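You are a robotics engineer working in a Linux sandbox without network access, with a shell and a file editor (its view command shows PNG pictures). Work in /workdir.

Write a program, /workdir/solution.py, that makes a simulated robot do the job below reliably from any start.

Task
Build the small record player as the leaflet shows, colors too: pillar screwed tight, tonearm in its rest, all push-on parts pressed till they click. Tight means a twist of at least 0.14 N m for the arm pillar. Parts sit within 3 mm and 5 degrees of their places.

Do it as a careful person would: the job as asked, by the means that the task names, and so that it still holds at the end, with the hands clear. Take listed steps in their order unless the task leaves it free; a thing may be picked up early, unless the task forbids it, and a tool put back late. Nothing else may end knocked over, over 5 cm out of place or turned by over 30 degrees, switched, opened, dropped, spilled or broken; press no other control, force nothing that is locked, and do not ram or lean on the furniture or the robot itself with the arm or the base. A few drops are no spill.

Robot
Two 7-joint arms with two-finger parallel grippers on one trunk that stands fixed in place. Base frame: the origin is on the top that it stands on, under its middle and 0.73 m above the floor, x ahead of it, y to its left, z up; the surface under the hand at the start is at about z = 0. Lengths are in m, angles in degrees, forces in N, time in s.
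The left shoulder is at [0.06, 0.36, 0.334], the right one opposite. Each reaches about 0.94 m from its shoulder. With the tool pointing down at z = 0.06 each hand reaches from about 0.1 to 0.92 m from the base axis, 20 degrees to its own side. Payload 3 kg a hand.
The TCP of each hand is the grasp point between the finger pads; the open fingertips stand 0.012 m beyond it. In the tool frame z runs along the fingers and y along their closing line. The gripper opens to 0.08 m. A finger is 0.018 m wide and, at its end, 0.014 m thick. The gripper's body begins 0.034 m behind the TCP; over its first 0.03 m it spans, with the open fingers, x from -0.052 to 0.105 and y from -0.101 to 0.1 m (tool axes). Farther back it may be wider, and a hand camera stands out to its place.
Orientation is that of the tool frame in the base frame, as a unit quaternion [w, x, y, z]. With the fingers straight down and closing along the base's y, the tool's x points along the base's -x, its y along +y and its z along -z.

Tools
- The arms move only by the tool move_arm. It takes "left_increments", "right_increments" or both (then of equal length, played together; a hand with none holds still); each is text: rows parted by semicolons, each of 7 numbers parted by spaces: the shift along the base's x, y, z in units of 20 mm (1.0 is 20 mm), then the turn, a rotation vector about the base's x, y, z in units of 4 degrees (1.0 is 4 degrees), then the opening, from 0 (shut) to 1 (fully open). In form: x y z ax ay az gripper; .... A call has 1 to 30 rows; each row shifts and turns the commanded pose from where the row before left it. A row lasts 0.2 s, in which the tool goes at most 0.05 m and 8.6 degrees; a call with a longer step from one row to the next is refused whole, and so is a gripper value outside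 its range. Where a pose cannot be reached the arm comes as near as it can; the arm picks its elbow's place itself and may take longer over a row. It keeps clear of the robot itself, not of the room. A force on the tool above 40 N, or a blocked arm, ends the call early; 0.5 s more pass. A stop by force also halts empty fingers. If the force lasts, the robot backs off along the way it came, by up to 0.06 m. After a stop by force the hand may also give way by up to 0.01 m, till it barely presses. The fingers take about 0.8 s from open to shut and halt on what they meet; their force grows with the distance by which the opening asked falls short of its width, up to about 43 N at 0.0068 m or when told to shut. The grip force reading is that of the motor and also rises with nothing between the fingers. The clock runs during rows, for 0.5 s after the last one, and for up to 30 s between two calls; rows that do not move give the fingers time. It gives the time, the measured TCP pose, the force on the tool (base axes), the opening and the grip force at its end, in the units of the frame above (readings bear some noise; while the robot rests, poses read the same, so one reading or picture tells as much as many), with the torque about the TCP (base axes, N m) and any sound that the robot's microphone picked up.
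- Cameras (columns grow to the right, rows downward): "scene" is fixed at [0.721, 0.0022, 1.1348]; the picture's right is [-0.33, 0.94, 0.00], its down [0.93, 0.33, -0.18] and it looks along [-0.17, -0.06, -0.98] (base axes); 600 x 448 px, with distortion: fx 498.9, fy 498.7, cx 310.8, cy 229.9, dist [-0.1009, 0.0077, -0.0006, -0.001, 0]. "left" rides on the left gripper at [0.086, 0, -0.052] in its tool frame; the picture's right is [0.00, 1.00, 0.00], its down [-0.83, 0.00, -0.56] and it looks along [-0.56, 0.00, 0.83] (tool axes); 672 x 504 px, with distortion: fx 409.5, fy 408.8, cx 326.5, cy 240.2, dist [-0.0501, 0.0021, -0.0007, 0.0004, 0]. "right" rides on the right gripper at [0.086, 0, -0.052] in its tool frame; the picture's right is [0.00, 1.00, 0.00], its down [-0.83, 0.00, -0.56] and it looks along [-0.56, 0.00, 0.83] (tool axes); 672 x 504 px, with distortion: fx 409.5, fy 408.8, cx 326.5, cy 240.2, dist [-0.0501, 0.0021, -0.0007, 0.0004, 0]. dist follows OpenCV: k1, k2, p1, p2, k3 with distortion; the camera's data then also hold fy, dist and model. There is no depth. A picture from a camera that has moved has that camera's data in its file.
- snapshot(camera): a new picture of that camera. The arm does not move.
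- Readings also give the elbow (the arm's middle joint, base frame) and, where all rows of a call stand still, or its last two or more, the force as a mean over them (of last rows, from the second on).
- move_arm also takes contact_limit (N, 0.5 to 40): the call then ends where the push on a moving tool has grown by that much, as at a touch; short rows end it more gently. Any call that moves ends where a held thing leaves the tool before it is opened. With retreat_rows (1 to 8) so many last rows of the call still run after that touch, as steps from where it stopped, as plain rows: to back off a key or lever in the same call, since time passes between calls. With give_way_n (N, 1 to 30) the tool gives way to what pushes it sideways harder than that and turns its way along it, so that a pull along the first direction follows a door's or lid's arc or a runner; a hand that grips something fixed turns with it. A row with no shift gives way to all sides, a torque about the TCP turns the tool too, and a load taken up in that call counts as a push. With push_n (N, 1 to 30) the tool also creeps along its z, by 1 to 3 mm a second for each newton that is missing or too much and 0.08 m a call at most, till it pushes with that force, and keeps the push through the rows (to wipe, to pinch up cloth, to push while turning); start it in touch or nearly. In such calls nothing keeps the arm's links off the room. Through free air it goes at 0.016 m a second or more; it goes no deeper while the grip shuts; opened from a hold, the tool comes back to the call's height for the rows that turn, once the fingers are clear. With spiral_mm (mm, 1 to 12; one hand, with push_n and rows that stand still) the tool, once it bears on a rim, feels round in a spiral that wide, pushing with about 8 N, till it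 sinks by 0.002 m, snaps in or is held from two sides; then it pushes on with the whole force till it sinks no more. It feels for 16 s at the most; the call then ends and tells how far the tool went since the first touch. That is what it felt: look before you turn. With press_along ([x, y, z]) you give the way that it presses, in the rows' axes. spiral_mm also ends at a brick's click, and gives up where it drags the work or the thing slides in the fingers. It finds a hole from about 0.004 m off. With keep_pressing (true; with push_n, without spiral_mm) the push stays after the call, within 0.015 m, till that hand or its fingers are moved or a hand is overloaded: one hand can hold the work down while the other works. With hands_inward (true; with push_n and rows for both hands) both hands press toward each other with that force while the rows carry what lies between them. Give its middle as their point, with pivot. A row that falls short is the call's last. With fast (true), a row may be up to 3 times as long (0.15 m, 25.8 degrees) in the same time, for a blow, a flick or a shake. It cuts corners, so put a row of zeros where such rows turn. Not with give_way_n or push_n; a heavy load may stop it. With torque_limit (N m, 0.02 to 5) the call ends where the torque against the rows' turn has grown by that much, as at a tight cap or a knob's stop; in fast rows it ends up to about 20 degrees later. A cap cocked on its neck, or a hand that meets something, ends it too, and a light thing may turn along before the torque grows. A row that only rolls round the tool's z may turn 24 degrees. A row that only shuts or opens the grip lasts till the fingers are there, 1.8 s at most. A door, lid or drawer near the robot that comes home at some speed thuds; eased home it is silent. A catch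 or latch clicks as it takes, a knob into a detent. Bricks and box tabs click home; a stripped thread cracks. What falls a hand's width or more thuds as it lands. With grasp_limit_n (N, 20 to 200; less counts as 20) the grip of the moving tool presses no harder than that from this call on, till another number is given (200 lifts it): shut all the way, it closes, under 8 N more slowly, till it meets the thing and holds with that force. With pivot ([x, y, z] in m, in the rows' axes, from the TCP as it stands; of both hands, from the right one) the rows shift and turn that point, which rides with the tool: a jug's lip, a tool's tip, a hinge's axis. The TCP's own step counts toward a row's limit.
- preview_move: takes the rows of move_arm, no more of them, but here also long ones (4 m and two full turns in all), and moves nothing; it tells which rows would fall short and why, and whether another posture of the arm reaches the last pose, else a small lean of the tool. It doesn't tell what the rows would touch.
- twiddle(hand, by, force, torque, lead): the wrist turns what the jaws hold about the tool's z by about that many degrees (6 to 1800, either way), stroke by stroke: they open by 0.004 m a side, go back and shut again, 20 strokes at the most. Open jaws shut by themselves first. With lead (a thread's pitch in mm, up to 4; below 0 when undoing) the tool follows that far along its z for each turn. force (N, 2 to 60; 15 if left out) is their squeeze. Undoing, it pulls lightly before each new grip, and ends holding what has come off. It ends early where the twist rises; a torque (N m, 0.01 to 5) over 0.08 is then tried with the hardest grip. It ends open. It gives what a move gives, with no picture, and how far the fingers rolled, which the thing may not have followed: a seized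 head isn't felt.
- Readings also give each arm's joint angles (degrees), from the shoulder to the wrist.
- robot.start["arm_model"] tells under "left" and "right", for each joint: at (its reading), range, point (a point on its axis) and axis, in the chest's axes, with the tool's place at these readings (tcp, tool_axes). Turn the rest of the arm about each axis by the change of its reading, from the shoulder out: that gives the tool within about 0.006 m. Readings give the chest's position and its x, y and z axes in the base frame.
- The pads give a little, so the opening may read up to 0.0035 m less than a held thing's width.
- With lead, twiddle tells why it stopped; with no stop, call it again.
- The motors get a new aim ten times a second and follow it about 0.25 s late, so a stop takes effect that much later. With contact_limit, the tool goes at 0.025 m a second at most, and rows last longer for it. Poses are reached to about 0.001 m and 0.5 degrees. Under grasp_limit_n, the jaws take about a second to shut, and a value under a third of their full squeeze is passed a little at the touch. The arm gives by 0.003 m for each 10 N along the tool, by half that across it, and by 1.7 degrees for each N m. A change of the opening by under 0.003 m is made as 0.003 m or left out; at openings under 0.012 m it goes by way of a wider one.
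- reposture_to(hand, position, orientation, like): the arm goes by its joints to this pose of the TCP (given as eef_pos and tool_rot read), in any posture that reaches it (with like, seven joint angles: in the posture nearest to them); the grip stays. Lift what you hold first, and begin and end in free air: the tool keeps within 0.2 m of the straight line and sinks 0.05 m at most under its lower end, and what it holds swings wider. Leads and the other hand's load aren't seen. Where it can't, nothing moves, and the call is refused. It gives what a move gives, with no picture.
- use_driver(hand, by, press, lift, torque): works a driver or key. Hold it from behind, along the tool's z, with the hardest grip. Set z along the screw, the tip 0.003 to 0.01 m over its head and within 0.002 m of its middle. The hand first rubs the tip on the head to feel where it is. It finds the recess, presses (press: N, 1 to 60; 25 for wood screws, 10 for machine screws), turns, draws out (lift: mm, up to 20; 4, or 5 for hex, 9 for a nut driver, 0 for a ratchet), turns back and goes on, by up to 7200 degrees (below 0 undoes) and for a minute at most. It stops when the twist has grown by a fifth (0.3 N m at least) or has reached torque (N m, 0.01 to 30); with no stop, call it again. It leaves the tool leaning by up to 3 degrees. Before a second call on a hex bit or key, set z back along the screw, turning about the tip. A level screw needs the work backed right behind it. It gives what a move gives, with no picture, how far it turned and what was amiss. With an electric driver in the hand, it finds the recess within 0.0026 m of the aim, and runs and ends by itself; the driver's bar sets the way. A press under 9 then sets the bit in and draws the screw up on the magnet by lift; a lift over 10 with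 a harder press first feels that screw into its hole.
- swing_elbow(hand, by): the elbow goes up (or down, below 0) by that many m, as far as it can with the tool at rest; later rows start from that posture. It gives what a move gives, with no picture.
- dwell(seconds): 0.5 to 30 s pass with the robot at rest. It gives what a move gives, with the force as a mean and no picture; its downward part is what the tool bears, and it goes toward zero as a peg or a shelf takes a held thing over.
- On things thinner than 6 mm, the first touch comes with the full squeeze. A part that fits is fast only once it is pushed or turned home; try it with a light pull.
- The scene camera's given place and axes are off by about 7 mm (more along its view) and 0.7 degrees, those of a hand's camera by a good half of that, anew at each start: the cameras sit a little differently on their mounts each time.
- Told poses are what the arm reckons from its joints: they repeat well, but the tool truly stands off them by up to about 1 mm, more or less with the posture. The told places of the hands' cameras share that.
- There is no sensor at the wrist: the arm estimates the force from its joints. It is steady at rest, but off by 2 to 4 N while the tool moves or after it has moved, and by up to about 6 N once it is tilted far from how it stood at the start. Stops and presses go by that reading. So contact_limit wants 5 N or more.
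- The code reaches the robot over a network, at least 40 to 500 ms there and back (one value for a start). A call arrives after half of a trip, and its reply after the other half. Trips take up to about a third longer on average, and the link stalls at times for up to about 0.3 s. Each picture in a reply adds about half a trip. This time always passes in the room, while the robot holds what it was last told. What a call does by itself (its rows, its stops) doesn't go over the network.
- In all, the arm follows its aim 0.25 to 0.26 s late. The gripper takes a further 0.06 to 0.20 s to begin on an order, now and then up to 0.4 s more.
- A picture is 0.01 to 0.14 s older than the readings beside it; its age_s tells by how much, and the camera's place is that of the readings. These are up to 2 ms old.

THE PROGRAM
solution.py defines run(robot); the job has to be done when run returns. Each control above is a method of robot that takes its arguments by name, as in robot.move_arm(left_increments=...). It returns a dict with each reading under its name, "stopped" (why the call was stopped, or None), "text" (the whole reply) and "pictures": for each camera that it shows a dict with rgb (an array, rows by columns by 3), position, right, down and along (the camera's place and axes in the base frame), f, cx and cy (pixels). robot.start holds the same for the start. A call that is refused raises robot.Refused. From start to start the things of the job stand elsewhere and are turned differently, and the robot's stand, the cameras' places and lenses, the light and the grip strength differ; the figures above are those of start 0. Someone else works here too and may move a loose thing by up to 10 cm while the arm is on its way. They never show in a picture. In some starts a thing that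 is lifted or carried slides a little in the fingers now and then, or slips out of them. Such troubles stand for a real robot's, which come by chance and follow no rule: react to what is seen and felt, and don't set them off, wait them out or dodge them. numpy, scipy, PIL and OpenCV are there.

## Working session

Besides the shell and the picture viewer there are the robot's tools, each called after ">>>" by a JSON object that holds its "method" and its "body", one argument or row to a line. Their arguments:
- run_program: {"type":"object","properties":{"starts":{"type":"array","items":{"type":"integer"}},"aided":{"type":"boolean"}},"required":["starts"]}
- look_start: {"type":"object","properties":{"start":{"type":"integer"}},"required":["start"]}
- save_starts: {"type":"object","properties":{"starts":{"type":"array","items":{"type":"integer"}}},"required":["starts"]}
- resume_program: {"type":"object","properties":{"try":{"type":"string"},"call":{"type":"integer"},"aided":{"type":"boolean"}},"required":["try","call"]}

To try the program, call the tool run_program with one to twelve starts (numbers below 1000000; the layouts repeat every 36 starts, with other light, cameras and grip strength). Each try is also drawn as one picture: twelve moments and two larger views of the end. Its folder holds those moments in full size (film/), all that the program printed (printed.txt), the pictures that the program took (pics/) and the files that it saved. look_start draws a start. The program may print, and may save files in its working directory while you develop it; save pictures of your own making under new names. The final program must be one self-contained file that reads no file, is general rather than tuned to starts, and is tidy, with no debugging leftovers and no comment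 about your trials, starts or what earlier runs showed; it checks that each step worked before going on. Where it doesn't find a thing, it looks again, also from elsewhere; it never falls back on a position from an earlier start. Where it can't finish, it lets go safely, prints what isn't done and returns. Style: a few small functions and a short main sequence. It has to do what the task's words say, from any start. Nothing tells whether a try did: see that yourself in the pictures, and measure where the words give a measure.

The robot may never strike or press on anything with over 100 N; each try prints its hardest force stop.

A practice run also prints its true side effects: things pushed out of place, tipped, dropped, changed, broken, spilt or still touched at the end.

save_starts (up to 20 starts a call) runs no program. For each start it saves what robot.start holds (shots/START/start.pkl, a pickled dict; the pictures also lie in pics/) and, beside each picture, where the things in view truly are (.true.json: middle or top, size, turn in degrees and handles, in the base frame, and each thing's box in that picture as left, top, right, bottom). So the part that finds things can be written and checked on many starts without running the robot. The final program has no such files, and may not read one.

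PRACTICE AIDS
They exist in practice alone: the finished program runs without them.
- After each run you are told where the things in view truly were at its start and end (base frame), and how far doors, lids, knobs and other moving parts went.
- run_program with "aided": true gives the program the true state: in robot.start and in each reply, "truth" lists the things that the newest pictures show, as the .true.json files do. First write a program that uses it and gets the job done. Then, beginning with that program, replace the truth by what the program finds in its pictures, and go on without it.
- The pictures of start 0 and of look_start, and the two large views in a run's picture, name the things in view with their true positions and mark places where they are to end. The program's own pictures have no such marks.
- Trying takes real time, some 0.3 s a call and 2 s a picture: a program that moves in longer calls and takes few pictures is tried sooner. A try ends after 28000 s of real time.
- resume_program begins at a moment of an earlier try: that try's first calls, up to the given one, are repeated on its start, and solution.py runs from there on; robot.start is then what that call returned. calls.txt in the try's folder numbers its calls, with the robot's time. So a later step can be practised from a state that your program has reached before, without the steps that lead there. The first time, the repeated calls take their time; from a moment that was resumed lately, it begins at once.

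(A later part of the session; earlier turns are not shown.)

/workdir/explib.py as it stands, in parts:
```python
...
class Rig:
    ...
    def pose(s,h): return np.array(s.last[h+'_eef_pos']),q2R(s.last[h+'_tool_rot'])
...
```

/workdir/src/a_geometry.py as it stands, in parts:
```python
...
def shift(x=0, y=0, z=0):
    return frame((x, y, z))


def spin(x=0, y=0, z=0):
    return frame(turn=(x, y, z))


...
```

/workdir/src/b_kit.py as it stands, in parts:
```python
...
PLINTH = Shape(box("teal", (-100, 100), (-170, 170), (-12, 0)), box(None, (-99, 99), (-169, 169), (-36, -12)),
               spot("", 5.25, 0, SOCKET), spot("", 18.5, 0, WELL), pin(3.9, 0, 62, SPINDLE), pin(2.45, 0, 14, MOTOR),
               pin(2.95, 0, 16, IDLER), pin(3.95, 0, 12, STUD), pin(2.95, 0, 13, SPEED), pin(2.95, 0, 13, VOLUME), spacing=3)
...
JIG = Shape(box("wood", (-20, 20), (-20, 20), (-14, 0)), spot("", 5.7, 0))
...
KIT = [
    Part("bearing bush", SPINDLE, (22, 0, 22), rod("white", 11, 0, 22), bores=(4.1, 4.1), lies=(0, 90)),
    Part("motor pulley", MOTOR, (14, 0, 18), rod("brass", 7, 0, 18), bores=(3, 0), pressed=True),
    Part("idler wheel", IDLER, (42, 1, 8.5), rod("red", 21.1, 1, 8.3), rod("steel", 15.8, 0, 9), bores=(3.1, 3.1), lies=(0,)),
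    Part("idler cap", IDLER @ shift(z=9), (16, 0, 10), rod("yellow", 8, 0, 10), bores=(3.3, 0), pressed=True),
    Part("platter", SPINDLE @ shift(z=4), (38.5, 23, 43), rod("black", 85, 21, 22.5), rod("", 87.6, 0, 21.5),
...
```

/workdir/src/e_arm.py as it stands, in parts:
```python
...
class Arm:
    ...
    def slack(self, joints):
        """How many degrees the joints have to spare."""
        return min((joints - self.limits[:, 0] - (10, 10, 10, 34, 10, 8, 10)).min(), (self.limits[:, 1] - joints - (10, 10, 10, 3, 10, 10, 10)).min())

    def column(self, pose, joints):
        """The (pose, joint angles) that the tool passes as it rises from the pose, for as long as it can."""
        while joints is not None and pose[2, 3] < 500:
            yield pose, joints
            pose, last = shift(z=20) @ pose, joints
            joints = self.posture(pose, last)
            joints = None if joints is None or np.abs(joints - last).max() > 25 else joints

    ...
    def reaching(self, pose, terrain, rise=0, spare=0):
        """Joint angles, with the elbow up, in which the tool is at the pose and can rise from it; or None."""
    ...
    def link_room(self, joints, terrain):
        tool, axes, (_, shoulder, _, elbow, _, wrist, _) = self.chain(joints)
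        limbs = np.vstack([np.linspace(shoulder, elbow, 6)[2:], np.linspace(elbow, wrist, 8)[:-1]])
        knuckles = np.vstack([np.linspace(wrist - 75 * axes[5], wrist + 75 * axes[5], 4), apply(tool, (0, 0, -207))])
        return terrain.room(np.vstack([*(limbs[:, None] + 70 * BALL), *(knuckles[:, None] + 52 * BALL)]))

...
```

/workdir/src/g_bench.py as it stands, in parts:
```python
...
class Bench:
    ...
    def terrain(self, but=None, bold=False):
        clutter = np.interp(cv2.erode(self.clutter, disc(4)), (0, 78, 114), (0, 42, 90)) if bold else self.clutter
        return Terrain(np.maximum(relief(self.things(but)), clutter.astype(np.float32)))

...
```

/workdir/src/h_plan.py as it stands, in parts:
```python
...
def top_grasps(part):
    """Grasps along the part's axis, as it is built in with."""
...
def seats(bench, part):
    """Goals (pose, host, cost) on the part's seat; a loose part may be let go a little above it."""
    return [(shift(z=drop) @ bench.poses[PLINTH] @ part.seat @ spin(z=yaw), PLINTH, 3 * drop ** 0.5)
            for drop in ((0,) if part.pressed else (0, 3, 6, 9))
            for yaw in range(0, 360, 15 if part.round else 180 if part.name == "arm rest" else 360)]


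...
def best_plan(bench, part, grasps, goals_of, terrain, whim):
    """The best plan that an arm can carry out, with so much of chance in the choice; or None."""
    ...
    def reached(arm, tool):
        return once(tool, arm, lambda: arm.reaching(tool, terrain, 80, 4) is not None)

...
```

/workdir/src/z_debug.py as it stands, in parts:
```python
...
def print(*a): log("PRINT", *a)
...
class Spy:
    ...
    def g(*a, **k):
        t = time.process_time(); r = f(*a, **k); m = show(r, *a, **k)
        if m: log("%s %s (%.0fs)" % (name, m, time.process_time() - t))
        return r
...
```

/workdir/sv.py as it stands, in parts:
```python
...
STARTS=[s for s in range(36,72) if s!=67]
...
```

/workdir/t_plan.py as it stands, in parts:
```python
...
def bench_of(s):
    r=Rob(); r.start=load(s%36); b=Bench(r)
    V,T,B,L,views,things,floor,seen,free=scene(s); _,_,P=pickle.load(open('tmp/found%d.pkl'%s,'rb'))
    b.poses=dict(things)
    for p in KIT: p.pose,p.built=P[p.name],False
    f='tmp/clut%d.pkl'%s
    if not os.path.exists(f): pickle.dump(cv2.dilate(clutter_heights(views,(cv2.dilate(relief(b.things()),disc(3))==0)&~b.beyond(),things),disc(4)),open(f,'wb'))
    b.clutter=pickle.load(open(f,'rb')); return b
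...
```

```bash
cd /workdir && export OMP_NUM_THREADS=1 OPENBLAS_NUM_THREADS=1 && cat > t1.py <<'E'
from t_plan import *
for s in (44,46,36,37):
    b=bench_of(s); a=b.arms[0]
    for p in KIT[:6]: p.built=True; p.pose=b.poses[PLINTH]@p.seat
    p=KIT[6]
    p.pose=b.poses[JIG]@shift(z=-12)
    ter=b.terrain(p); g=top_grasps(p)[-1]
    t=p.pose@g.tool; j=a.reaching(t,ter)
    print(s,t[:3,3],j,a.link_room(j,ter),[(round(P[2,3]),round(a.slack(q),1)) for P,q in a.column(t,j)][:12])
print(a.limits)
E
python t1.py
```

```text
44 [397.24 370.13  72.91] [  -2.77    3.63    0.98  166.51   -0.21    9.87 -181.58] 24 [(73, np.float64(4.5)), (93, np.float64(3.9)), (113, np.float64(3.5)), (133, np.float64(3.5)), (153, np.float64(3.7)), (173, np.float64(4.2)), (193, np.float64(5.0)), (213, np.float64(6.0)), (233, np.float64(7.3)), (253, np.float64(8.8)), (273, np.float64(10.5)), (293, np.float64(12.4))]
46 [396.48 370.14  72.88] [  -2.77    3.53    0.95  166.67   -0.37    9.78 -181.4 ] 24 [(73, np.float64(4.3)), (93, np.float64(3.7)), (113, np.float64(3.4)), (133, np.float64(3.3)), (153, np.float64(3.5)), (173, np.float64(4.0)), (193, np.float64(4.8)), (213, np.float64(5.8)), (233, np.float64(7.1)), (253, np.float64(8.6)), (273, np.float64(10.3)), (293, np.float64(12.2))]Traceback (most recent call last):
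  File "/workdir/t1.py", line 9, in <module>
    print(s,t[:3,3],j,a.link_room(j,ter),[(round(P[2,3]),round(a.slack(q),1)) for P,q in a.column(t,j)][:12])
                      ~~~~~~~~~~~^^^^^^^
  File "<string>", line 514, in link_room
  File "<string>", line 470, in chain
TypeError: unsupported operand type(s) for -: 'NoneType' and 'float'
```

```bash
cd /workdir && export OMP_NUM_THREADS=1 OPENBLAS_NUM_THREADS=1 && cat > t1.py <<'E'
from t_plan import *
np.set_printoptions(precision=0,suppress=True,linewidth=200)
for s in STARTS:
    b=bench_of(s); a=b.arms[0]
    if s==36: print(a.limits.T)
    for p in KIT[:6]: p.built=True; p.pose=b.poses[PLINTH]@p.seat
    p=KIT[6]
    p.pose=b.poses[JIG]@shift(z=-12)@spin(z=90)
    ter=b.terrain(p); g=top_grasps(p)[-1]
    t=p.pose@g.tool; j=a.reaching(t,ter)
    print(s,t[:3,3],j, None if j is None else round(min(a.slack(q) for P,q in list(a.column(t,j))[:5]),1), b.arms[1].reaching(t,ter,80,4) is not None)
E
python t1.py
```

```text
[[-164.  -99. -164.    6. -164.  -33. -209.]
 [ 164.   99.  164.  174.  164.  179.  119.]]
36 [347. 270.  74.] None None False
37 [397. 219.  73.] [ 22.   7.   1. 162.  -0.  12. -67.] 8.4 False
38 [397. 320.  74.] [  6.   4.   1. 166.  -0.  10. -83.] 3.8 False
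39 [397. 319.  73.] [  6.   4.   1. 166.  -0.  10. -83.] 3.9 False
40 [397. 319.  74.] [  6.   4.   1. 166.  -0.  10. -83.] 3.8 False
41 [448. 220.  74.] [ 19.  11.   1. 153.  -1.  16. -70.] 16.9 False
42 [447. 370.  73.] [ -2.   9.   1. 158.  -1.  14. -91.] 12.3 False
43 [397. 318.  74.] [  6.   4.   1. 166.  -0.  10. -83.] 3.9 False
44 [397. 370.  73.] [ -3.   4.   1. 166.  -0.  10. -92.] 3.5 False
45 [397. 321.  73.] [  6.   4.   1. 166.  -0.  10. -83.] 3.9 False
46 [396. 370.  73.] [ -3.   4.   1. 167.  -0.  10. -91.] 3.3 False
47 [397. 319.  73.] [  6.   4.   1. 166.  -0.  10. -83.] 3.8 False
48 [397. 321.  74.] [  6.   4.   1. 166.  -0.  10. -83.] 3.9 False
49 [397. 320.  73.] [  6.   4.   1. 166.  -0.  10. -83.] 3.8 False
50 [397. 321.  74.] [  6.   4.   1. 166.  -0.  10. -83.] 3.8 False
51 [396. 369.  73.] [ -3.   3.   1. 167.  -0.  10. -91.] 3.3 False
52 [397. 219.  73.] [ 22.   6.   1. 162.  -0.  12. -67.] 8.4 False
53 [448. 370.  73.] [ -3.   9.   1. 158.  -0.  14. -91.] 12.4 False
54 [396. 319.  73.] [  6.   4.   1. 166.  -0.  10. -83.] 3.7 False
55 [396. 321.  74.] [  6.   4.   1. 166.  -0.  10. -83.] 3.7 False
56 [396. 318.  73.] [  6.   4.   1. 166.  -0.  10. -83.] 3.7 False
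57 [448. 372.  74.] [ -3.   9.   1. 158.  -1.  14. -91.] 12.5 False
58 [397. 220.  74.] [ 22.   6.   1. 162.  -0.  12. -67.] 8.3 False
59 [446. 420.  73.] [-10.   9.   1. 157.  -0.  14. -99.] 13.0 False
60 [447. 371.  73.] [ -3.   9.   1. 158.  -1.  13. -91.] 12.3 False
61 [397. 320.  73.] [  6.   4.   1. 166.  -0.  10. -83.] 3.8 False
62 [396. 320.  73.] [  6.   4.   1. 166.  -0.  10. -83.] 3.6 False
63 [447. 370.  73.] [ -3.   9.   1. 158.  -1.  14. -91.] 12.4 False
64 [398. 370.  74.] [ -3.   3.   1. 166.  -1.  10. -91.] 3.5 False
65 [397. 370.  73.] [ -3.   4.   1. 167.  -0.  10. -92.] 3.5 False
66 [397. 320.  73.] [  6.   4.   1. 166.  -0.  10. -83.] 3.9 False
68 [396. 219.  74.] [ 22.   6.   1. 162.  -0.  12. -67.] 8.3 False
69 [447. 271.  74.] [ 12.   9.   1. 156.  -0.  15. -77.] 14.2 False
70 [347. 220.  74.] [ 25.   2.   1. 170.  -0.   9. -64.] 0.3 False
71 [396. 320.  74.] [  6.   4.   1. 166.  -0.  10. -83.] 3.8 False
```

```bash
cd /workdir && export OMP_NUM_THREADS=1 OPENBLAS_NUM_THREADS=1 && sed -i 's/arm.reaching(tool, terrain, 80, 4)/arm.reaching(tool, terrain, 80, 2.5)/' src/h_plan.py && ./mk && cat > t1.py <<'E'
from t_plan import *
np.set_printoptions(precision=0,suppress=True,linewidth=200)
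for s in (36,38,44,46,70):
    b=bench_of(s); a=b.arms[0]
    for p in KIT[:6]: p.built=True; p.pose=b.poses[PLINTH]@p.seat
    p=KIT[6]; m=''
    for yaw in range(0,180,20):
        p.pose=b.poses[JIG]@shift(z=-12)@spin(z=yaw)
        ter=b.terrain(p); goals=seats(b,p)
        plan=best_plan(b,p,top_grasps(p),lambda g:goals,ter,0)
        m+=' '+('-' if plan is None else plan.arm.name[0])
    print(s,p.pose[:3,3],m)
E
python t1.py
```

```text
1412 solution.py
36 [347. 270.  12.]  r r r r r r r r r
38 [397. 320.  11.]  l l l l l l l l l
44 [397. 370.  11.]  l l l l l l l l l
46 [396. 370.  10.]  l l l l l l l l l
70 [347. 220.  11.]  r r r r r r r r r
```

>>> {"method": "run_program", "body": {
  "starts": [108,109,110,112,116,117,118,121,132,134,137,140],
  "aided": true
}}

```text
start 108: the program ran to its end; ended at 1478 s after 720 calls; force stops 0; side effects: none; picture: runs/015_start108/film.png
truly, at the start (base frame, m): idler wheel middle [0.608, -0.34, 0.014], turned 90.0 degrees; bearing bush middle [0.609, -0.425, 0.02], turned 50.0 degrees; player platter middle [0.389, -0.347, 0.031], turned 90.0 degrees; record weight middle [0.652, -0.255, 0.018], turned -91.0 degrees; kit tonearm middle [0.397, 0.172, 0.02], turned 90.0 degrees; counterweight middle [0.635, 0.34, 0.016], turned -65.0 degrees; speaker unit middle [0.416, 0.357, 0.02], turned -27.0 degrees; motor pulley middle [0.646, -0.398, 0.016], turned -144.0 degrees; arm pillar middle [0.613, 0.011, 0.023], turned 57.0 degrees; arm rest middle [0.489, 0.37, 0.008], turned 68.0 degrees; pivot cap middle [0.547, 0.237, 0.016], turned -33.0 degrees; speaker grille middle [0.576, 0.366, 0.015], turned -99.0 degrees; ribbed knob middle [0.591, 0.177, 0.019], turned 77.0 degrees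; ribbed knob middle [0.356, 0.231, 0.019], turned 133.0 degrees; player plinth middle [0.466, -0.05, 0.058], turned 90.0 degrees; brown project board middle [0.481, -0.05, 0.012], turned 90.0 degrees
truly, at the end (base frame, m): player platter middle [0.465, -0.122, 0.07], turned 86.0 degrees; record weight middle [0.465, -0.122, 0.101], turned -91.0 degrees; kit tonearm middle [0.454, 0.006, 0.085], turned 90.0 degrees; counterweight middle [0.378, 0.005, 0.088], turned -69.0 degrees; arm pillar middle [0.41, 0.005, 0.073], turned -44.0 degrees; arm rest middle [0.485, 0.006, 0.061], turned -90.0 degrees; pivot cap middle [0.41, 0.005, 0.098], turned -40.0 degrees; speaker grille middle [0.425, 0.075, 0.054], turned -118.0 degrees; ribbed knob middle [0.52, 0.047, 0.055], turned 79.0 degrees; ribbed knob middle [0.52, 0.093, 0.055], turned 134.0 degrees; address label middle [0.36, -0.56, 0.077], turned 90.0 degrees; label feeder middle [0.334, -0.56, 0.04], turned 90.0 degrees; red shorts middle [0.296, 0.529, 0.034], its own corners (two of the hem, then the upper outer ends) [[0.342, 0.519, 0.001], [0.333, 0.648, 0.001], [0.229, 0.647, 0.005], [0.203, 0.499, 0.002]], the middle of its top edge [0.276, 0.605, 0.001], 18% lying open; treat box middle [0.502, -0.605, 0.018], turned 93.0 degrees; small brown carton right top flap middle [0.405, -0.76, 0.006], turned to -0.0 degrees (shut 90.0, open 0.0); small brown carton back top flap middle [0.401, -0.79, 0.013], turned to 0.0 degrees (shut 90.0, open 0.0)
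truly, parts that move: small brown carton right top flap turns from 90 (shut) to 0 (open) degrees: -0 at the start, -0 to -0 on the way, -0 at the end; small brown carton back top flap turns from 90 (shut) to 0 (open) degrees: 0 at the start, 0 to 0 on the way, 0 at the end

start 109: the program ran to its end; ended at 1454 s after 749 calls; force stops 1, the hardest at 40 N; side effects: none; picture: runs/015_start109/film.png
truly, at the start (base frame, m): idler wheel middle [0.526, -0.315, 0.014], turned 10.0 degrees; bearing bush middle [0.36, -0.149, 0.02], turned 79.0 degrees; player platter middle [0.354, -0.441, 0.029], turned -7.0 degrees; record weight middle [0.511, -0.419, 0.018], turned -92.0 degrees; kit tonearm middle [0.411, 0.159, 0.02], turned 100.0 degrees; counterweight middle [0.49, 0.241, 0.016], turned 90.0 degrees; speaker unit middle [0.619, 0.218, 0.022], turned 80.0 degrees; motor pulley middle [0.658, -0.512, 0.01], turned -82.0 degrees; idler cap middle [0.652, -0.064, 0.014], turned -21.0 degrees; arm pillar middle [0.385, -0.071, 0.023], turned 113.0 degrees; arm rest middle [0.374, 0.315, 0.013], turned 179.0 degrees; pivot cap middle [0.372, 0.057, 0.016], turned 44.0 degrees; speaker grille middle [0.494, 0.34, 0.009], turned 32.0 degrees; ribbed knob middle [0.589, 0.106, 0.019], turned 169.0 degrees; ribbed knob middle [0.677, 0.12, 0.019], turned 24.0 degrees; player plinth middle [0.516, -0.1, 0.058], turned 90.0 degrees
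truly, at the end (base frame, m): player platter middle [0.517, -0.172, 0.07], turned -8.0 degrees; record weight middle [0.516, -0.172, 0.101], turned -89.0 degrees; kit tonearm middle [0.504, -0.044, 0.085], turned 91.0 degrees; counterweight middle [0.429, -0.045, 0.088], turned 97.0 degrees; arm pillar middle [0.461, -0.044, 0.073], turned 53.0 degrees; arm rest middle [0.536, -0.044, 0.061], turned 90.0 degrees; pivot cap middle [0.461, -0.044, 0.098], turned 49.0 degrees; speaker grille middle [0.476, 0.025, 0.054], turned 30.0 degrees; ribbed knob middle [0.571, -0.003, 0.055], turned 141.0 degrees; ribbed knob middle [0.571, 0.043, 0.055], turned 20.0 degrees; address label middle [0.41, -0.61, 0.077], turned 90.0 degrees; label feeder middle [0.384, -0.61, 0.04], turned 90.0 degrees; red shorts middle [0.346, 0.479, 0.034], its own corners (two of the hem, then the upper outer ends) [[0.392, 0.469, 0.001], [0.383, 0.598, 0.001], [0.279, 0.597, 0.005], [0.253, 0.449, 0.002]], the middle of its top edge [0.326, 0.555, 0.001], 18% lying open; treat box middle [0.552, -0.655, 0.018], turned 93.0 degrees; toy fish middle [0.553, -0.565, 0.013], turned 175.0 degrees; small brown carton right top flap middle [0.455, -0.81, 0.006], turned to -0.0 degrees (shut 90.0, open 0.0)
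truly, parts that move: small brown carton right top flap turns from 90 (shut) to 0 (open) degrees: -0 at the start, -0 to -0 on the way, -0 at the end

start 110: the program ran to its end; ended at 1331 s after 711 calls; force stops 0; side effects: none; picture: runs/015_start110/film.png
truly, at the start (base frame, m): idler wheel middle [0.676, -0.381, 0.014], turned 35.0 degrees; bearing bush middle [0.515, -0.237, 0.02], turned -4.0 degrees; player platter middle [0.383, -0.312, 0.031], turned -90.0 degrees; record weight middle [0.584, -0.344, 0.018], turned 33.0 degrees; kit tonearm middle [0.433, 0.24, 0.02], turned -70.0 degrees; counterweight middle [0.459, 0.378, 0.016], turned 162.0 degrees; speaker unit middle [0.384, 0.42, 0.021], turned 22.0 degrees; motor pulley middle [0.557, -0.253, 0.016], turned 9.0 degrees; idler cap middle [0.702, -0.222, 0.014], turned 106.0 degrees; arm pillar middle [0.669, -0.114, 0.023], turned -158.0 degrees; arm rest middle [0.428, 0.34, 0.017], turned -149.0 degrees; pivot cap middle [0.692, 0.27, 0.016], turned 76.0 degrees; speaker grille middle [0.567, 0.405, 0.017], turned 134.0 degrees; ribbed knob middle [0.647, 0.209, 0.019], turned 107.0 degrees; ribbed knob middle [0.695, 0.087, 0.019], turned 82.0 degrees; toy fish middle [0.553, -0.465, 0.013], turned 175.0 degrees
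truly, at the end (base frame, m): player platter middle [0.515, -0.071, 0.07], turned -88.0 degrees; record weight middle [0.516, -0.072, 0.101], turned 39.0 degrees; kit tonearm middle [0.503, 0.056, 0.085], turned 90.0 degrees; counterweight middle [0.428, 0.056, 0.088], turned 165.0 degrees; arm pillar middle [0.46, 0.056, 0.073], turned 18.0 degrees; arm rest middle [0.535, 0.056, 0.061], turned -90.0 degrees; pivot cap middle [0.46, 0.056, 0.098], turned 77.0 degrees; speaker grille middle [0.475, 0.125, 0.054], turned 153.0 degrees; ribbed knob middle [0.57, 0.097, 0.055], turned 128.0 degrees; ribbed knob middle [0.57, 0.143, 0.055], turned 111.0 degrees; address label middle [0.41, -0.51, 0.077], turned 90.0 degrees; red shorts middle [0.346, 0.579, 0.034], its own corners (two of the hem, then the upper outer ends) [[0.392, 0.569, 0.001], [0.383, 0.698, 0.001], [0.279, 0.697, 0.005], [0.253, 0.549, 0.002]], the middle of its top edge [0.326, 0.655, 0.001], 18% lying open; label feeder middle [0.384, -0.51, 0.04], turned 90.0 degrees; carton leaflet middle [0.191, -0.83, 0.135], turned 90.0 degrees; small brown carton back top flap middle [0.451, -0.74, 0.013], turned to 0.0 degrees (shut 90.0, open 0.0); treat box middle [0.552, -0.555, 0.018], turned 93.0 degrees
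truly, parts that move: small brown carton back top flap turns from 90 (shut) to 0 (open) degrees: 0 at the start, 0 to 0 on the way, 0 at the end

start 112: the program ran to its end; ended at 1519 s after 745 calls; force stops 0; side effects: none; picture: runs/015_start112/film.png
truly, at the start (base frame, m): idler wheel middle [0.673, -0.025, 0.014], turned 16.0 degrees; bearing bush middle [0.642, -0.159, 0.02], turned 8.0 degrees; player platter middle [0.452, -0.276, 0.031], turned 90.0 degrees; record weight middle [0.674, -0.382, 0.018], turned 155.0 degrees; kit tonearm middle [0.449, 0.249, 0.02], turned 91.0 degrees; counterweight middle [0.562, 0.435, 0.007], turned -119.0 degrees; speaker unit middle [0.445, 0.306, 0.022], turned -96.0 degrees; motor pulley middle [0.712, -0.282, 0.016], turned 132.0 degrees; idler cap middle [0.444, -0.411, 0.006], turned -18.0 degrees; arm pillar middle [0.704, 0.325, 0.022], turned -100.0 degrees; pivot cap middle [0.631, 0.257, 0.016], turned 44.0 degrees; speaker grille middle [0.491, 0.414, 0.015], turned 37.0 degrees; ribbed knob middle [0.649, 0.132, 0.019], turned 148.0 degrees; ribbed knob middle [0.714, 0.203, 0.019], turned 111.0 degrees; player plinth middle [0.516, 0.0, 0.058], turned 90.0 degrees; brown project board middle [0.531, 0.0, 0.012], turned 90.0 degrees
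truly, at the end (base frame, m): player platter middle [0.515, -0.072, 0.07], turned 88.0 degrees; record weight middle [0.516, -0.072, 0.101], turned 160.0 degrees; kit tonearm middle [0.503, 0.056, 0.085], turned 91.0 degrees; counterweight middle [0.428, 0.055, 0.088], turned -163.0 degrees; arm pillar middle [0.461, 0.056, 0.073], turned -45.0 degrees; arm rest middle [0.536, 0.056, 0.061], turned 90.0 degrees; pivot cap middle [0.461, 0.056, 0.098], turned 47.0 degrees; speaker grille middle [0.475, 0.125, 0.054], turned -21.0 degrees; ribbed knob middle [0.57, 0.097, 0.055], turned -141.0 degrees; ribbed knob middle [0.57, 0.143, 0.055], turned 105.0 degrees; address label middle [0.41, -0.51, 0.077], turned 90.0 degrees; red shorts middle [0.346, 0.579, 0.034], its own corners (two of the hem, then the upper outer ends) [[0.392, 0.569, 0.001], [0.383, 0.698, 0.001], [0.279, 0.697, 0.005], [0.253, 0.549, 0.002]], the middle of its top edge [0.326, 0.655, 0.001], 18% lying open; label feeder middle [0.384, -0.51, 0.04], turned 90.0 degrees; carton leaflet middle [0.191, -0.83, 0.135], turned 90.0 degrees; small brown carton back top flap middle [0.451, -0.74, 0.013], turned to 0.0 degrees (shut 90.0, open 0.0); treat box middle [0.552, -0.555, 0.018], turned 93.0 degrees
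truly, parts that move: small brown carton back top flap turns from 90 (shut) to 0 (open) degrees: 0 at the start, 0 to 0 on the way, 0 at the end

start 116: the program ran to its end; ended at 1423 s after 715 calls; force stops 2, the hardest at 111 N; side effects: none; picture: runs/015_start116/film.png
truly, at the start (base frame, m): idler wheel middle [0.576, -0.183, 0.014], turned -58.0 degrees; bearing bush middle [0.708, 0.019, 0.02], turned -48.0 degrees; player platter middle [0.385, -0.278, 0.031], turned 102.0 degrees; record weight middle [0.565, -0.273, 0.018], turned -92.0 degrees; kit tonearm middle [0.447, 0.272, 0.02], turned 90.0 degrees; counterweight middle [0.645, 0.429, 0.016], turned 133.0 degrees; speaker unit middle [0.64, 0.52, 0.013], turned -100.0 degrees; motor pulley middle [0.724, -0.18, 0.007], turned -2.0 degrees; idler cap middle [0.656, -0.078, 0.014], turned -18.0 degrees; arm pillar middle [0.676, 0.179, 0.023], turned 159.0 degrees; arm rest middle [0.367, 0.381, 0.017], turned -1.0 degrees; pivot cap middle [0.366, 0.333, 0.016], turned 173.0 degrees; speaker grille middle [0.481, 0.425, 0.018], turned -134.0 degrees; ribbed knob middle [0.632, 0.265, 0.019], turned 170.0 degrees; ribbed knob middle [0.645, 0.335, 0.019], turned -85.0 degrees; player plinth middle [0.516, 0.05, 0.058], turned 90.0 degrees
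truly, at the end (base frame, m): player platter middle [0.517, -0.022, 0.07], turned 104.0 degrees; record weight middle [0.516, -0.022, 0.101], turned -90.0 degrees; kit tonearm middle [0.504, 0.106, 0.085], turned 91.0 degrees; counterweight middle [0.429, 0.105, 0.088], turned 136.0 degrees; arm pillar middle [0.461, 0.106, 0.073], turned -23.0 degrees; arm rest middle [0.536, 0.106, 0.061], turned -91.0 degrees; pivot cap middle [0.461, 0.106, 0.098], turned 140.0 degrees; speaker grille middle [0.476, 0.175, 0.054], turned -126.0 degrees; ribbed knob middle [0.571, 0.147, 0.055], turned 166.0 degrees; ribbed knob middle [0.571, 0.193, 0.055], turned -86.0 degrees; red shorts middle [0.346, 0.629, 0.034], its own corners (two of the hem, then the upper outer ends) [[0.392, 0.619, 0.001], [0.383, 0.748, 0.001], [0.279, 0.747, 0.005], [0.253, 0.599, 0.002]], the middle of its top edge [0.326, 0.705, 0.001], 18% lying open; address label middle [0.41, -0.46, 0.077], turned 90.0 degrees; carton leaflet middle [0.191, -0.78, 0.135], turned 90.0 degrees; label feeder middle [0.384, -0.46, 0.04], turned 90.0 degrees; small brown carton back top flap middle [0.451, -0.69, 0.013], turned to 0.0 degrees (shut 90.0, open 0.0); small brown carton back wall middle [0.54, -0.69, 0.013], turned to 178.0 degrees (shut 90.0, open 0.0)
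truly, parts that move: small brown carton back top flap turns from 90 (shut) to 0 (open) degrees: 0 at the start, 0 to 0 on the way, 0 at the end; small brown carton back wall turns from 90 (shut) to 0 (open) degrees: 178 at the start, 178 to 178 on the way, 178 at the end

start 117: the program ran to its end; ended at 1434 s after 667 calls; force stops 0; side effects: none; picture: runs/015_start117/film.png
truly, at the start (base frame, m): idler wheel middle [0.674, -0.137, 0.014], turned -128.0 degrees; bearing bush middle [0.651, -0.208, 0.02], turned 67.0 degrees; player platter middle [0.439, -0.297, 0.031], turned 90.0 degrees; record weight middle [0.645, -0.36, 0.018], turned 172.0 degrees; kit tonearm middle [0.447, 0.222, 0.02], turned 90.0 degrees; counterweight middle [0.686, 0.385, 0.016], turned -78.0 degrees; speaker unit middle [0.599, 0.464, 0.013], turned 66.0 degrees; motor pulley middle [0.569, -0.398, 0.016], turned 163.0 degrees; idler cap middle [0.659, -0.28, 0.014], turned 54.0 degrees; arm pillar middle [0.676, -0.002, 0.023], turned -104.0 degrees; arm rest middle [0.598, 0.329, 0.017], turned 6.0 degrees; pivot cap middle [0.435, 0.285, 0.016], turned -30.0 degrees; speaker grille middle [0.328, 0.292, 0.015], turned -27.0 degrees; ribbed knob middle [0.641, 0.222, 0.019], turned -73.0 degrees; ribbed knob middle [0.684, 0.278, 0.019], turned -6.0 degrees; player plinth middle [0.516, 0.0, 0.058], turned 90.0 degrees
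truly, at the end (base frame, m): player platter middle [0.515, -0.071, 0.07], turned 84.0 degrees; record weight middle [0.516, -0.071, 0.101], turned -168.0 degrees; kit tonearm middle [0.502, 0.057, 0.085], turned 91.0 degrees; counterweight middle [0.427, 0.056, 0.088], turned -70.0 degrees; arm pillar middle [0.46, 0.056, 0.073], turned 105.0 degrees; arm rest middle [0.535, 0.057, 0.061], turned -90.0 degrees; pivot cap middle [0.46, 0.056, 0.098], turned -16.0 degrees; speaker grille middle [0.474, 0.125, 0.054], turned 32.0 degrees; ribbed knob middle [0.569, 0.098, 0.055], turned -75.0 degrees; ribbed knob middle [0.569, 0.144, 0.055], turned -3.0 degrees; address label middle [0.41, -0.51, 0.077], turned 90.0 degrees; red shorts middle [0.346, 0.579, 0.034], its own corners (two of the hem, then the upper outer ends) [[0.392, 0.569, 0.001], [0.383, 0.698, 0.001], [0.279, 0.697, 0.005], [0.253, 0.549, 0.002]], the middle of its top edge [0.326, 0.655, 0.001], 18% lying open; label feeder middle [0.384, -0.51, 0.04], turned 90.0 degrees; carton leaflet middle [0.191, -0.83, 0.135], turned 90.0 degrees; small brown carton right top flap middle [0.455, -0.71, 0.006], turned to -0.0 degrees (shut 90.0, open 0.0); small brown carton back top flap middle [0.451, -0.74, 0.013], turned to 0.0 degrees (shut 90.0, open 0.0)
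truly, parts that move: small brown carton right top flap turns from 90 (shut) to 0 (open) degrees: -0 at the start, -0 to -0 on the way, -0 at the end; small brown carton back top flap turns from 90 (shut) to 0 (open) degrees: 0 at the start, 0 to 0 on the way, 0 at the end

start 118: the program ran to its end; ended at 1755 s after 882 calls; force stops 1, the hardest at 58 N; side effects: none; picture: runs/015_start118/film.png
truly, at the start (base frame, m): idler wheel middle [0.665, 0.043, 0.014], turned -94.0 degrees; bearing bush middle [0.53, -0.362, 0.012], turned 143.0 degrees; player platter middle [0.439, -0.247, 0.031], turned 90.0 degrees; record weight middle [0.661, -0.243, 0.018], turned -107.0 degrees; kit tonearm middle [0.704, 0.198, 0.02], turned 7.0 degrees; counterweight middle [0.632, 0.365, 0.016], turned -91.0 degrees; speaker unit middle [0.662, 0.426, 0.022], turned 143.0 degrees; motor pulley middle [0.677, -0.067, 0.016], turned 102.0 degrees; idler cap middle [0.378, -0.034, 0.014], turned -78.0 degrees; arm pillar middle [0.449, 0.334, 0.023], turned 81.0 degrees; arm rest middle [0.372, 0.4, 0.017], turned -62.0 degrees; pivot cap middle [0.393, 0.336, 0.016], turned 22.0 degrees; speaker grille middle [0.506, 0.409, 0.018], turned 7.0 degrees; ribbed knob middle [0.57, 0.292, 0.019], turned -13.0 degrees; ribbed knob middle [0.349, 0.317, 0.019], turned 125.0 degrees; player plinth middle [0.516, 0.05, 0.058], turned 90.0 degrees
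truly, at the end (base frame, m): player platter middle [0.486, 0.046, 0.07], turned 123.0 degrees; record weight middle [0.486, 0.046, 0.101], turned 76.0 degrees; kit tonearm middle [0.514, 0.171, 0.085], turned 72.0 degrees; counterweight middle [0.443, 0.194, 0.088], turned 17.0 degrees; arm pillar middle [0.474, 0.184, 0.073], turned 31.0 degrees; arm rest middle [0.545, 0.161, 0.061], turned -108.0 degrees; pivot cap middle [0.474, 0.184, 0.098], turned 57.0 degrees; speaker grille middle [0.51, 0.245, 0.054], turned 5.0 degrees; ribbed knob middle [0.591, 0.189, 0.055], turned -41.0 degrees; ribbed knob middle [0.605, 0.232, 0.055], turned 145.0 degrees; red shorts middle [0.346, 0.629, 0.034], its own corners (two of the hem, then the upper outer ends) [[0.392, 0.619, 0.001], [0.383, 0.748, 0.001], [0.279, 0.747, 0.005], [0.253, 0.599, 0.002]], the middle of its top edge [0.326, 0.705, 0.001], 18% lying open; address label middle [0.41, -0.46, 0.077], turned 90.0 degrees; carton leaflet middle [0.191, -0.78, 0.135], turned 90.0 degrees; label feeder middle [0.384, -0.46, 0.04], turned 90.0 degrees; small brown carton back top flap middle [0.451, -0.69, 0.013], turned to 0.0 degrees (shut 90.0, open 0.0); small brown carton right top flap middle [0.455, -0.66, 0.006], turned to -0.0 degrees (shut 90.0, open 0.0)
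truly, parts that move: small brown carton back top flap turns from 90 (shut) to 0 (open) degrees: 0 at the start, 0 to 0 on the way, 0 at the end; small brown carton right top flap turns from 90 (shut) to 0 (open) degrees: -0 at the start, -0 to -0 on the way, -0 at the end

start 121: the program ran to its end; ended at 1519 s after 777 calls; force stops 0; side effects: none; picture: runs/015_start121/film.png
truly, at the start (base frame, m): idler wheel middle [0.656, -0.303, 0.014], turned 144.0 degrees; bearing bush middle [0.645, -0.061, 0.02], turned -31.0 degrees; player platter middle [0.439, -0.297, 0.031], turned 90.0 degrees; record weight middle [0.569, -0.372, 0.018], turned 104.0 degrees; kit tonearm middle [0.398, 0.241, 0.02], turned 93.0 degrees; counterweight middle [0.52, 0.379, 0.016], turned -167.0 degrees; speaker unit middle [0.65, 0.416, 0.018], turned 61.0 degrees; motor pulley middle [0.456, -0.411, 0.008], turned 138.0 degrees; idler cap middle [0.626, -0.22, 0.014], turned 128.0 degrees; arm pillar middle [0.702, 0.32, 0.023], turned 129.0 degrees; arm rest middle [0.596, 0.337, 0.017], turned 115.0 degrees; pivot cap middle [0.668, 0.221, 0.016], turned -101.0 degrees; speaker grille middle [0.325, 0.356, 0.014], turned 145.0 degrees; ribbed knob middle [0.617, 0.226, 0.019], turned 3.0 degrees; ribbed knob middle [0.719, 0.424, 0.012], turned 163.0 degrees; player plinth middle [0.516, 0.0, 0.058], turned 90.0 degrees
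truly, at the end (base frame, m): player platter middle [0.516, -0.071, 0.07], turned 94.0 degrees; record weight middle [0.516, -0.071, 0.101], turned 99.0 degrees; kit tonearm middle [0.503, 0.056, 0.085], turned 90.0 degrees; counterweight middle [0.428, 0.056, 0.088], turned -163.0 degrees; arm pillar middle [0.46, 0.056, 0.073], turned -48.0 degrees; arm rest middle [0.535, 0.056, 0.061], turned -90.0 degrees; pivot cap middle [0.46, 0.056, 0.098], turned -100.0 degrees; speaker grille middle [0.475, 0.125, 0.054], turned 142.0 degrees; ribbed knob middle [0.57, 0.098, 0.055], turned 7.0 degrees; ribbed knob middle [0.57, 0.144, 0.055], turned -19.0 degrees; address label middle [0.41, -0.51, 0.077], turned 90.0 degrees; red shorts middle [0.346, 0.579, 0.034], its own corners (two of the hem, then the upper outer ends) [[0.392, 0.569, 0.001], [0.383, 0.698, 0.001], [0.279, 0.697, 0.005], [0.253, 0.549, 0.002]], the middle of its top edge [0.326, 0.655, 0.001], 18% lying open; label feeder middle [0.384, -0.51, 0.04], turned 90.0 degrees; carton leaflet middle [0.191, -0.83, 0.135], turned 90.0 degrees; small brown carton back top flap middle [0.451, -0.74, 0.013], turned to 0.0 degrees (shut 90.0, open 0.0); treat box middle [0.552, -0.555, 0.018], turned 93.0 degrees
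truly, parts that move: small brown carton back top flap turns from 90 (shut) to 0 (open) degrees: 0 at the start, 0 to 0 on the way, 0 at the end

start 132: the program ran to its end; ended at 1454 s after 662 calls; force stops 1, the hardest at 40 N; side effects: none; picture: runs/015_start132/film.png
truly, at the start (base frame, m): idler wheel middle [0.71, -0.093, 0.014], turned 99.0 degrees; bearing bush middle [0.755, -0.256, 0.02], turned -146.0 degrees; player platter middle [0.409, -0.289, 0.029], turned -93.0 degrees; record weight middle [0.736, -0.034, 0.018], turned -180.0 degrees; kit tonearm middle [0.497, 0.272, 0.02], turned 90.0 degrees; counterweight middle [0.635, 0.505, 0.007], turned 93.0 degrees; speaker unit middle [0.516, 0.498, 0.013], turned -143.0 degrees; motor pulley middle [0.605, -0.368, 0.009], turned -46.0 degrees; idler cap middle [0.605, -0.142, 0.014], turned -1.0 degrees; arm pillar middle [0.416, 0.165, 0.023], turned 33.0 degrees; arm rest middle [0.593, 0.421, 0.017], turned 20.0 degrees; pivot cap middle [0.739, 0.193, 0.016], turned 94.0 degrees; speaker grille middle [0.388, 0.441, 0.014], turned 102.0 degrees; ribbed knob middle [0.657, 0.286, 0.019], turned 42.0 degrees; ribbed knob middle [0.442, 0.324, 0.019], turned -102.0 degrees; red shorts middle [0.396, 0.629, 0.034], its own corners (two of the hem, then the upper outer ends) [[0.442, 0.619, 0.001], [0.433, 0.748, 0.001], [0.329, 0.747, 0.005], [0.303, 0.599, 0.002]], the middle of its top edge [0.376, 0.705, 0.001], 18% lying open
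truly, at the end (base frame, m): player platter middle [0.566, -0.022, 0.07], turned -88.0 degrees; record weight middle [0.565, -0.022, 0.101], turned 174.0 degrees; kit tonearm middle [0.552, 0.106, 0.085], turned 91.0 degrees; counterweight middle [0.477, 0.105, 0.088], turned 88.0 degrees; arm pillar middle [0.51, 0.106, 0.073], turned 83.0 degrees; arm rest middle [0.585, 0.106, 0.061], turned 91.0 degrees; pivot cap middle [0.51, 0.106, 0.098], turned 100.0 degrees; speaker grille middle [0.524, 0.175, 0.054], turned 61.0 degrees; ribbed knob middle [0.619, 0.147, 0.055], turned 47.0 degrees; ribbed knob middle [0.619, 0.193, 0.055], turned -102.0 degrees; carton leaflet middle [0.241, -0.78, 0.135], turned 90.0 degrees; red shorts middle [0.396, 0.629, 0.034], its own corners (two of the hem, then the upper outer ends) [[0.442, 0.619, 0.001], [0.433, 0.748, 0.001], [0.329, 0.747, 0.005], [0.303, 0.599, 0.002]], the middle of its top edge [0.376, 0.705, 0.001], 18% lying open; address label middle [0.46, -0.46, 0.077], turned 90.0 degrees; label feeder middle [0.434, -0.46, 0.04], turned 90.0 degrees; small brown carton back top flap middle [0.501, -0.69, 0.013], turned to 0.0 degrees (shut 90.0, open 0.0); small brown carton right top flap middle [0.505, -0.66, 0.006], turned to -0.0 degrees (shut 90.0, open 0.0)
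truly, parts that move: small brown carton back top flap turns from 90 (shut) to 0 (open) degrees: 0 at the start, 0 to 0 on the way, 0 at the end; small brown carton right top flap turns from 90 (shut) to 0 (open) degrees: -0 at the start, -0 to -0 on the way, -0 at the end

start 134: the program ran to its end; ended at 2497 s after 1204 calls; force stops 0; side effects: none; picture: runs/015_start134/film.png
truly, at the start (base frame, m): idler wheel middle [0.581, -0.358, 0.014], turned 121.0 degrees; bearing bush middle [0.626, -0.226, 0.02], turned 162.0 degrees; player platter middle [0.439, -0.297, 0.031], turned 90.0 degrees; record weight middle [0.697, -0.084, 0.018], turned -135.0 degrees; kit tonearm middle [0.447, 0.222, 0.02], turned 90.0 degrees; counterweight middle [0.668, 0.45, 0.007], turned 106.0 degrees; speaker unit middle [0.555, 0.479, 0.013], turned -24.0 degrees; motor pulley middle [0.641, -0.434, 0.009], turned 97.0 degrees; idler cap middle [0.698, -0.234, 0.014], turned 41.0 degrees; arm pillar middle [0.677, 0.084, 0.023], turned -89.0 degrees; arm rest middle [0.421, 0.289, 0.017], turned 147.0 degrees; pivot cap middle [0.659, 0.16, 0.016], turned 59.0 degrees; speaker grille middle [0.5, 0.368, 0.018], turned 158.0 degrees; ribbed knob middle [0.606, 0.202, 0.019], turned -162.0 degrees; ribbed knob middle [0.712, 0.184, 0.019], turned -157.0 degrees; pate can middle [0.655, -0.465, 0.017], turned 90.0 degrees
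truly, at the end (base frame, m): player platter middle [0.516, -0.072, 0.07], turned 85.0 degrees; record weight middle [0.516, -0.072, 0.101], turned -130.0 degrees; kit tonearm middle [0.501, 0.191, 0.02], turned 88.0 degrees; counterweight middle [0.668, 0.45, 0.007], turned 106.0 degrees; arm pillar middle [0.461, 0.056, 0.073], turned 75.0 degrees; arm rest middle [0.536, 0.056, 0.061], turned -90.0 degrees; pivot cap middle [0.659, 0.16, 0.016], turned 59.0 degrees; speaker grille middle [0.476, 0.125, 0.054], turned 156.0 degrees; ribbed knob middle [0.571, 0.097, 0.055], turned -158.0 degrees; ribbed knob middle [0.571, 0.143, 0.055], turned -153.0 degrees; address label middle [0.41, -0.51, 0.077], turned 90.0 degrees; red shorts middle [0.346, 0.579, 0.034], its own corners (two of the hem, then the upper outer ends) [[0.392, 0.569, 0.001], [0.383, 0.698, 0.001], [0.279, 0.697, 0.005], [0.253, 0.549, 0.002]], the middle of its top edge [0.326, 0.655, 0.001], 18% lying open; label feeder middle [0.384, -0.51, 0.04], turned 90.0 degrees; carton leaflet middle [0.191, -0.83, 0.135], turned 90.0 degrees; small brown carton right top flap middle [0.455, -0.71, 0.006], turned to -0.0 degrees (shut 90.0, open 0.0); small brown carton back top flap middle [0.451, -0.74, 0.013], turned to 0.0 degrees (shut 90.0, open 0.0)
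truly, parts that move: small brown carton right top flap turns from 90 (shut) to 0 (open) degrees: -0 at the start, -0 to -0 on the way, -0 at the end; small brown carton back top flap turns from 90 (shut) to 0 (open) degrees: 0 at the start, 0 to 0 on the way, 0 at the end
not built: ['tonearm', 'counterweight', 'pivot cap']

start 137: the program did not end by itself; ended at 76 s after 38 calls; force stops 0; side effects: none; picture: runs/015_start137/film.png
truly, at the start (base frame, m): idler wheel middle [0.574, -0.16, 0.014], turned -71.0 degrees; bearing bush middle [0.714, 0.03, 0.02], turned -31.0 degrees; player platter middle [0.439, -0.247, 0.031], turned 90.0 degrees; record weight middle [0.577, -0.234, 0.018], turned -11.0 degrees; kit tonearm middle [0.421, 0.294, 0.02], turned -90.0 degrees; counterweight middle [0.572, 0.512, 0.007], turned -74.0 degrees; speaker unit middle [0.673, 0.535, 0.013], turned -173.0 degrees; motor pulley middle [0.697, -0.065, 0.016], turned -84.0 degrees; idler cap middle [0.715, -0.357, 0.009], turned -8.0 degrees; arm pillar middle [0.651, 0.092, 0.023], turned 136.0 degrees; arm rest middle [0.331, 0.359, 0.012], turned 82.0 degrees; pivot cap middle [0.676, 0.184, 0.016], turned 114.0 degrees; speaker grille middle [0.491, 0.429, 0.018], turned 103.0 degrees; ribbed knob middle [0.561, 0.281, 0.019], turned 178.0 degrees; ribbed knob middle [0.366, 0.165, 0.019], turned 48.0 degrees; player plinth middle [0.516, 0.05, 0.058], turned 90.0 degrees
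truly, at the end (base frame, m): idler wheel middle [0.574, -0.16, 0.014], turned -71.0 degrees; bearing bush middle [0.714, 0.03, 0.02], turned -31.0 degrees; player platter middle [0.439, -0.247, 0.031], turned 90.0 degrees; record weight middle [0.577, -0.234, 0.018], turned -11.0 degrees; kit tonearm middle [0.421, 0.294, 0.02], turned -90.0 degrees; counterweight middle [0.572, 0.512, 0.007], turned -74.0 degrees; speaker unit middle [0.673, 0.535, 0.013], turned -173.0 degrees; motor pulley middle [0.697, -0.065, 0.016], turned -84.0 degrees; idler cap middle [0.715, -0.357, 0.009], turned -8.0 degrees; arm pillar middle [0.651, 0.092, 0.023], turned 136.0 degrees; arm rest middle [0.331, 0.359, 0.012], turned 82.0 degrees; pivot cap middle [0.676, 0.184, 0.016], turned 114.0 degrees; speaker grille middle [0.491, 0.429, 0.018], turned 103.0 degrees; ribbed knob middle [0.561, 0.281, 0.019], turned 178.0 degrees; ribbed knob middle [0.366, 0.165, 0.019], turned 48.0 degrees; address label middle [0.41, -0.46, 0.077], turned 90.0 degrees

start 140: the program ran to its end; ended at 1534 s after 771 calls; force stops 0; side effects: none; picture: runs/015_start140/film.png
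truly, at the start (base frame, m): idler wheel middle [0.661, -0.353, 0.014], turned -45.0 degrees; bearing bush middle [0.638, -0.425, 0.02], turned -155.0 degrees; player platter middle [0.439, -0.397, 0.031], turned 90.0 degrees; record weight middle [0.656, -0.26, 0.018], turned 102.0 degrees; kit tonearm middle [0.711, -0.023, 0.02], turned -5.0 degrees; counterweight middle [0.606, 0.248, 0.016], turned -139.0 degrees; speaker unit middle [0.442, 0.24, 0.022], turned -97.0 degrees; motor pulley middle [0.553, -0.346, 0.016], turned 177.0 degrees; idler cap middle [0.579, -0.43, 0.014], turned 17.0 degrees; arm pillar middle [0.548, 0.186, 0.023], turned 94.0 degrees; arm rest middle [0.394, 0.32, 0.009], turned -40.0 degrees; pivot cap middle [0.358, 0.183, 0.016], turned 125.0 degrees; speaker grille middle [0.545, 0.342, 0.009], turned 163.0 degrees; ribbed knob middle [0.597, 0.105, 0.019], turned -99.0 degrees; ribbed knob middle [0.426, 0.186, 0.019], turned -93.0 degrees; player plinth middle [0.516, -0.1, 0.058], turned 90.0 degrees
truly, at the end (base frame, m): player platter middle [0.515, -0.172, 0.07], turned 61.0 degrees; record weight middle [0.515, -0.172, 0.101], turned 103.0 degrees; kit tonearm middle [0.503, -0.044, 0.085], turned 91.0 degrees; counterweight middle [0.428, -0.046, 0.088], turned -137.0 degrees; arm pillar middle [0.46, -0.044, 0.073], turned -28.0 degrees; arm rest middle [0.535, -0.044, 0.061], turned 90.0 degrees; pivot cap middle [0.46, -0.044, 0.098], turned 76.0 degrees; speaker grille middle [0.475, 0.025, 0.054], turned 159.0 degrees; ribbed knob middle [0.57, -0.003, 0.055], turned -115.0 degrees; ribbed knob middle [0.57, 0.043, 0.055], turned -98.0 degrees; address label middle [0.41, -0.61, 0.077], turned 90.0 degrees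; label feeder middle [0.384, -0.61, 0.04], turned 90.0 degrees; red shorts middle [0.346, 0.479, 0.034], its own corners (two of the hem, then the upper outer ends) [[0.392, 0.469, 0.001], [0.383, 0.598, 0.001], [0.279, 0.597, 0.005], [0.253, 0.449, 0.002]], the middle of its top edge [0.326, 0.555, 0.001], 18% lying open; treat box middle [0.552, -0.655, 0.018], turned 93.0 degrees; toy fish middle [0.553, -0.565, 0.013], turned 175.0 degrees; small brown carton right top flap middle [0.455, -0.81, 0.006], turned to -0.0 degrees (shut 90.0, open 0.0)
truly, parts that move: small brown carton right top flap turns from 90 (shut) to 0 (open) degrees: -0 at the start, -0 to -0 on the way, -0 at the end
```

```bash
cd /workdir
for d in runs/015_start*; do echo "$d $(grep -c PRINT $d/log.txt) $(tail -1 $d/log.txt)"; grep -h -E "PRINT|FAILED|REFUSED" $d/log.txt | cut -c1-170 | sort | uniq -c; done; cat runs/015_start137/log.txt | cut -c1-200; tail -3 runs/015_start137/printed.txt
```

```text
runs/015_start108 0 END wall 2726 cpu 146 calls 720
runs/015_start109 1 END wall 2841 cpu 152 calls 749
      1    REFUSED reposture_to {'hand': 'left', 'position': [np.float64(0.5916468604862414), np.float64(0.04654314373687982), np.float64(0.17101752972127945)], 'like': [np.float
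      1    REFUSED reposture_to {'hand': 'right', 'position': [np.float64(0.47073313969198044), np.float64(-0.26214310039379984), np.float64(0.1387797529943221)], 'like': [np.flo
      1 PRINT Trying again: the speaker is not where it was
runs/015_start110 1 END wall 2654 cpu 159 calls 711
      1 PRINT Trying again: the fingers did not get the arm rest
runs/015_start112 0 END wall 2759 cpu 142 calls 745
      1    REFUSED reposture_to {'hand': 'left', 'position': [np.float64(0.5958992293126134), np.float64(0.13487597890810452), np.float64(0.11048291253972546)], 'like': [np.float
runs/015_start116 1 END wall 2714 cpu 136 calls 715
      1 PRINT Trying again: the tonearm is not where it was
runs/015_start117 0 END wall 2720 cpu 121 calls 667
runs/015_start118 6 END wall 3014 cpu 177 calls 882
      1 PRINT Trying again: the idler wheel has moved
      1 PRINT Trying again: the idler wheel is not where it was
      1 PRINT Trying again: the left arm did not get where it was sent: stopped (left hand): the held thing left the tool; the commanded pose is now the measured one
      2 PRINT Trying again: the plinth or the jig is not where it was
      1 PRINT Trying again: the right arm did not get where it was sent: stopped (right hand): the force on the tool passed its limit at 58 N (the readings are from after the sto
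runs/015_start121 2 END wall 2706 cpu 207 calls 777
      1    REFUSED reposture_to {'hand': 'left', 'position': [np.float64(0.4959237013653356), np.float64(0.2951552216658634), np.float64(0.12728923126412942)], 'like': [np.float6
      1 PRINT Trying again: the grille is not where it was
      1 PRINT Trying again: the right arm did not get where it was sent: stopped in row 6 (right hand): the held thing left the tool; the commanded pose is now the measured one
runs/015_start132 0 END wall 2752 cpu 116 calls 662
      1    REFUSED reposture_to {'hand': 'left', 'position': [np.float64(0.6418018124809929), np.float64(0.19245978294380667), np.float64(0.13412166424354585)], 'like': [np.float
runs/015_start134 21 END wall 3761 cpu 416 calls 1204
      1 FAILED the tonearm could not be built in
      2 PRINT Trying again: the hand met something on its way to the motor pulley
     15 PRINT Trying again: the hand met something on its way to the tonearm
      3 PRINT Trying again: the motor pulley is not where it was
      1 PRINT Trying again: the tonearm is not where it was
runs/015_start137 0 fitted_plinth 0.86 [515.5  50.   45.3] t0 y0 (1s)
runs/015_start140 3 END wall 2925 cpu 153 calls 771
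      1    REFUSED reposture_to {'hand': 'left', 'position': [np.float64(0.5949225163910752), np.float64(0.03741714874854693), np.float64(0.1389984468506653)], 'like': [np.float6
      1 PRINT Trying again: the arm rest is not where it was
      1 PRINT Trying again: the fingers did not get the arm rest
      1 PRINT Trying again: the plinth or the jig is not where it was
tour [7, 9, 11, 13] (0s)
tour [15, 17, 19, 21] (0s)
tour [24, 26, 28, 30] (0s)
tour [32, 34, 36, 38] (0s)
fitted_plinth 0.86 [515.5  50.   45.3] t0 y0 (1s)
```

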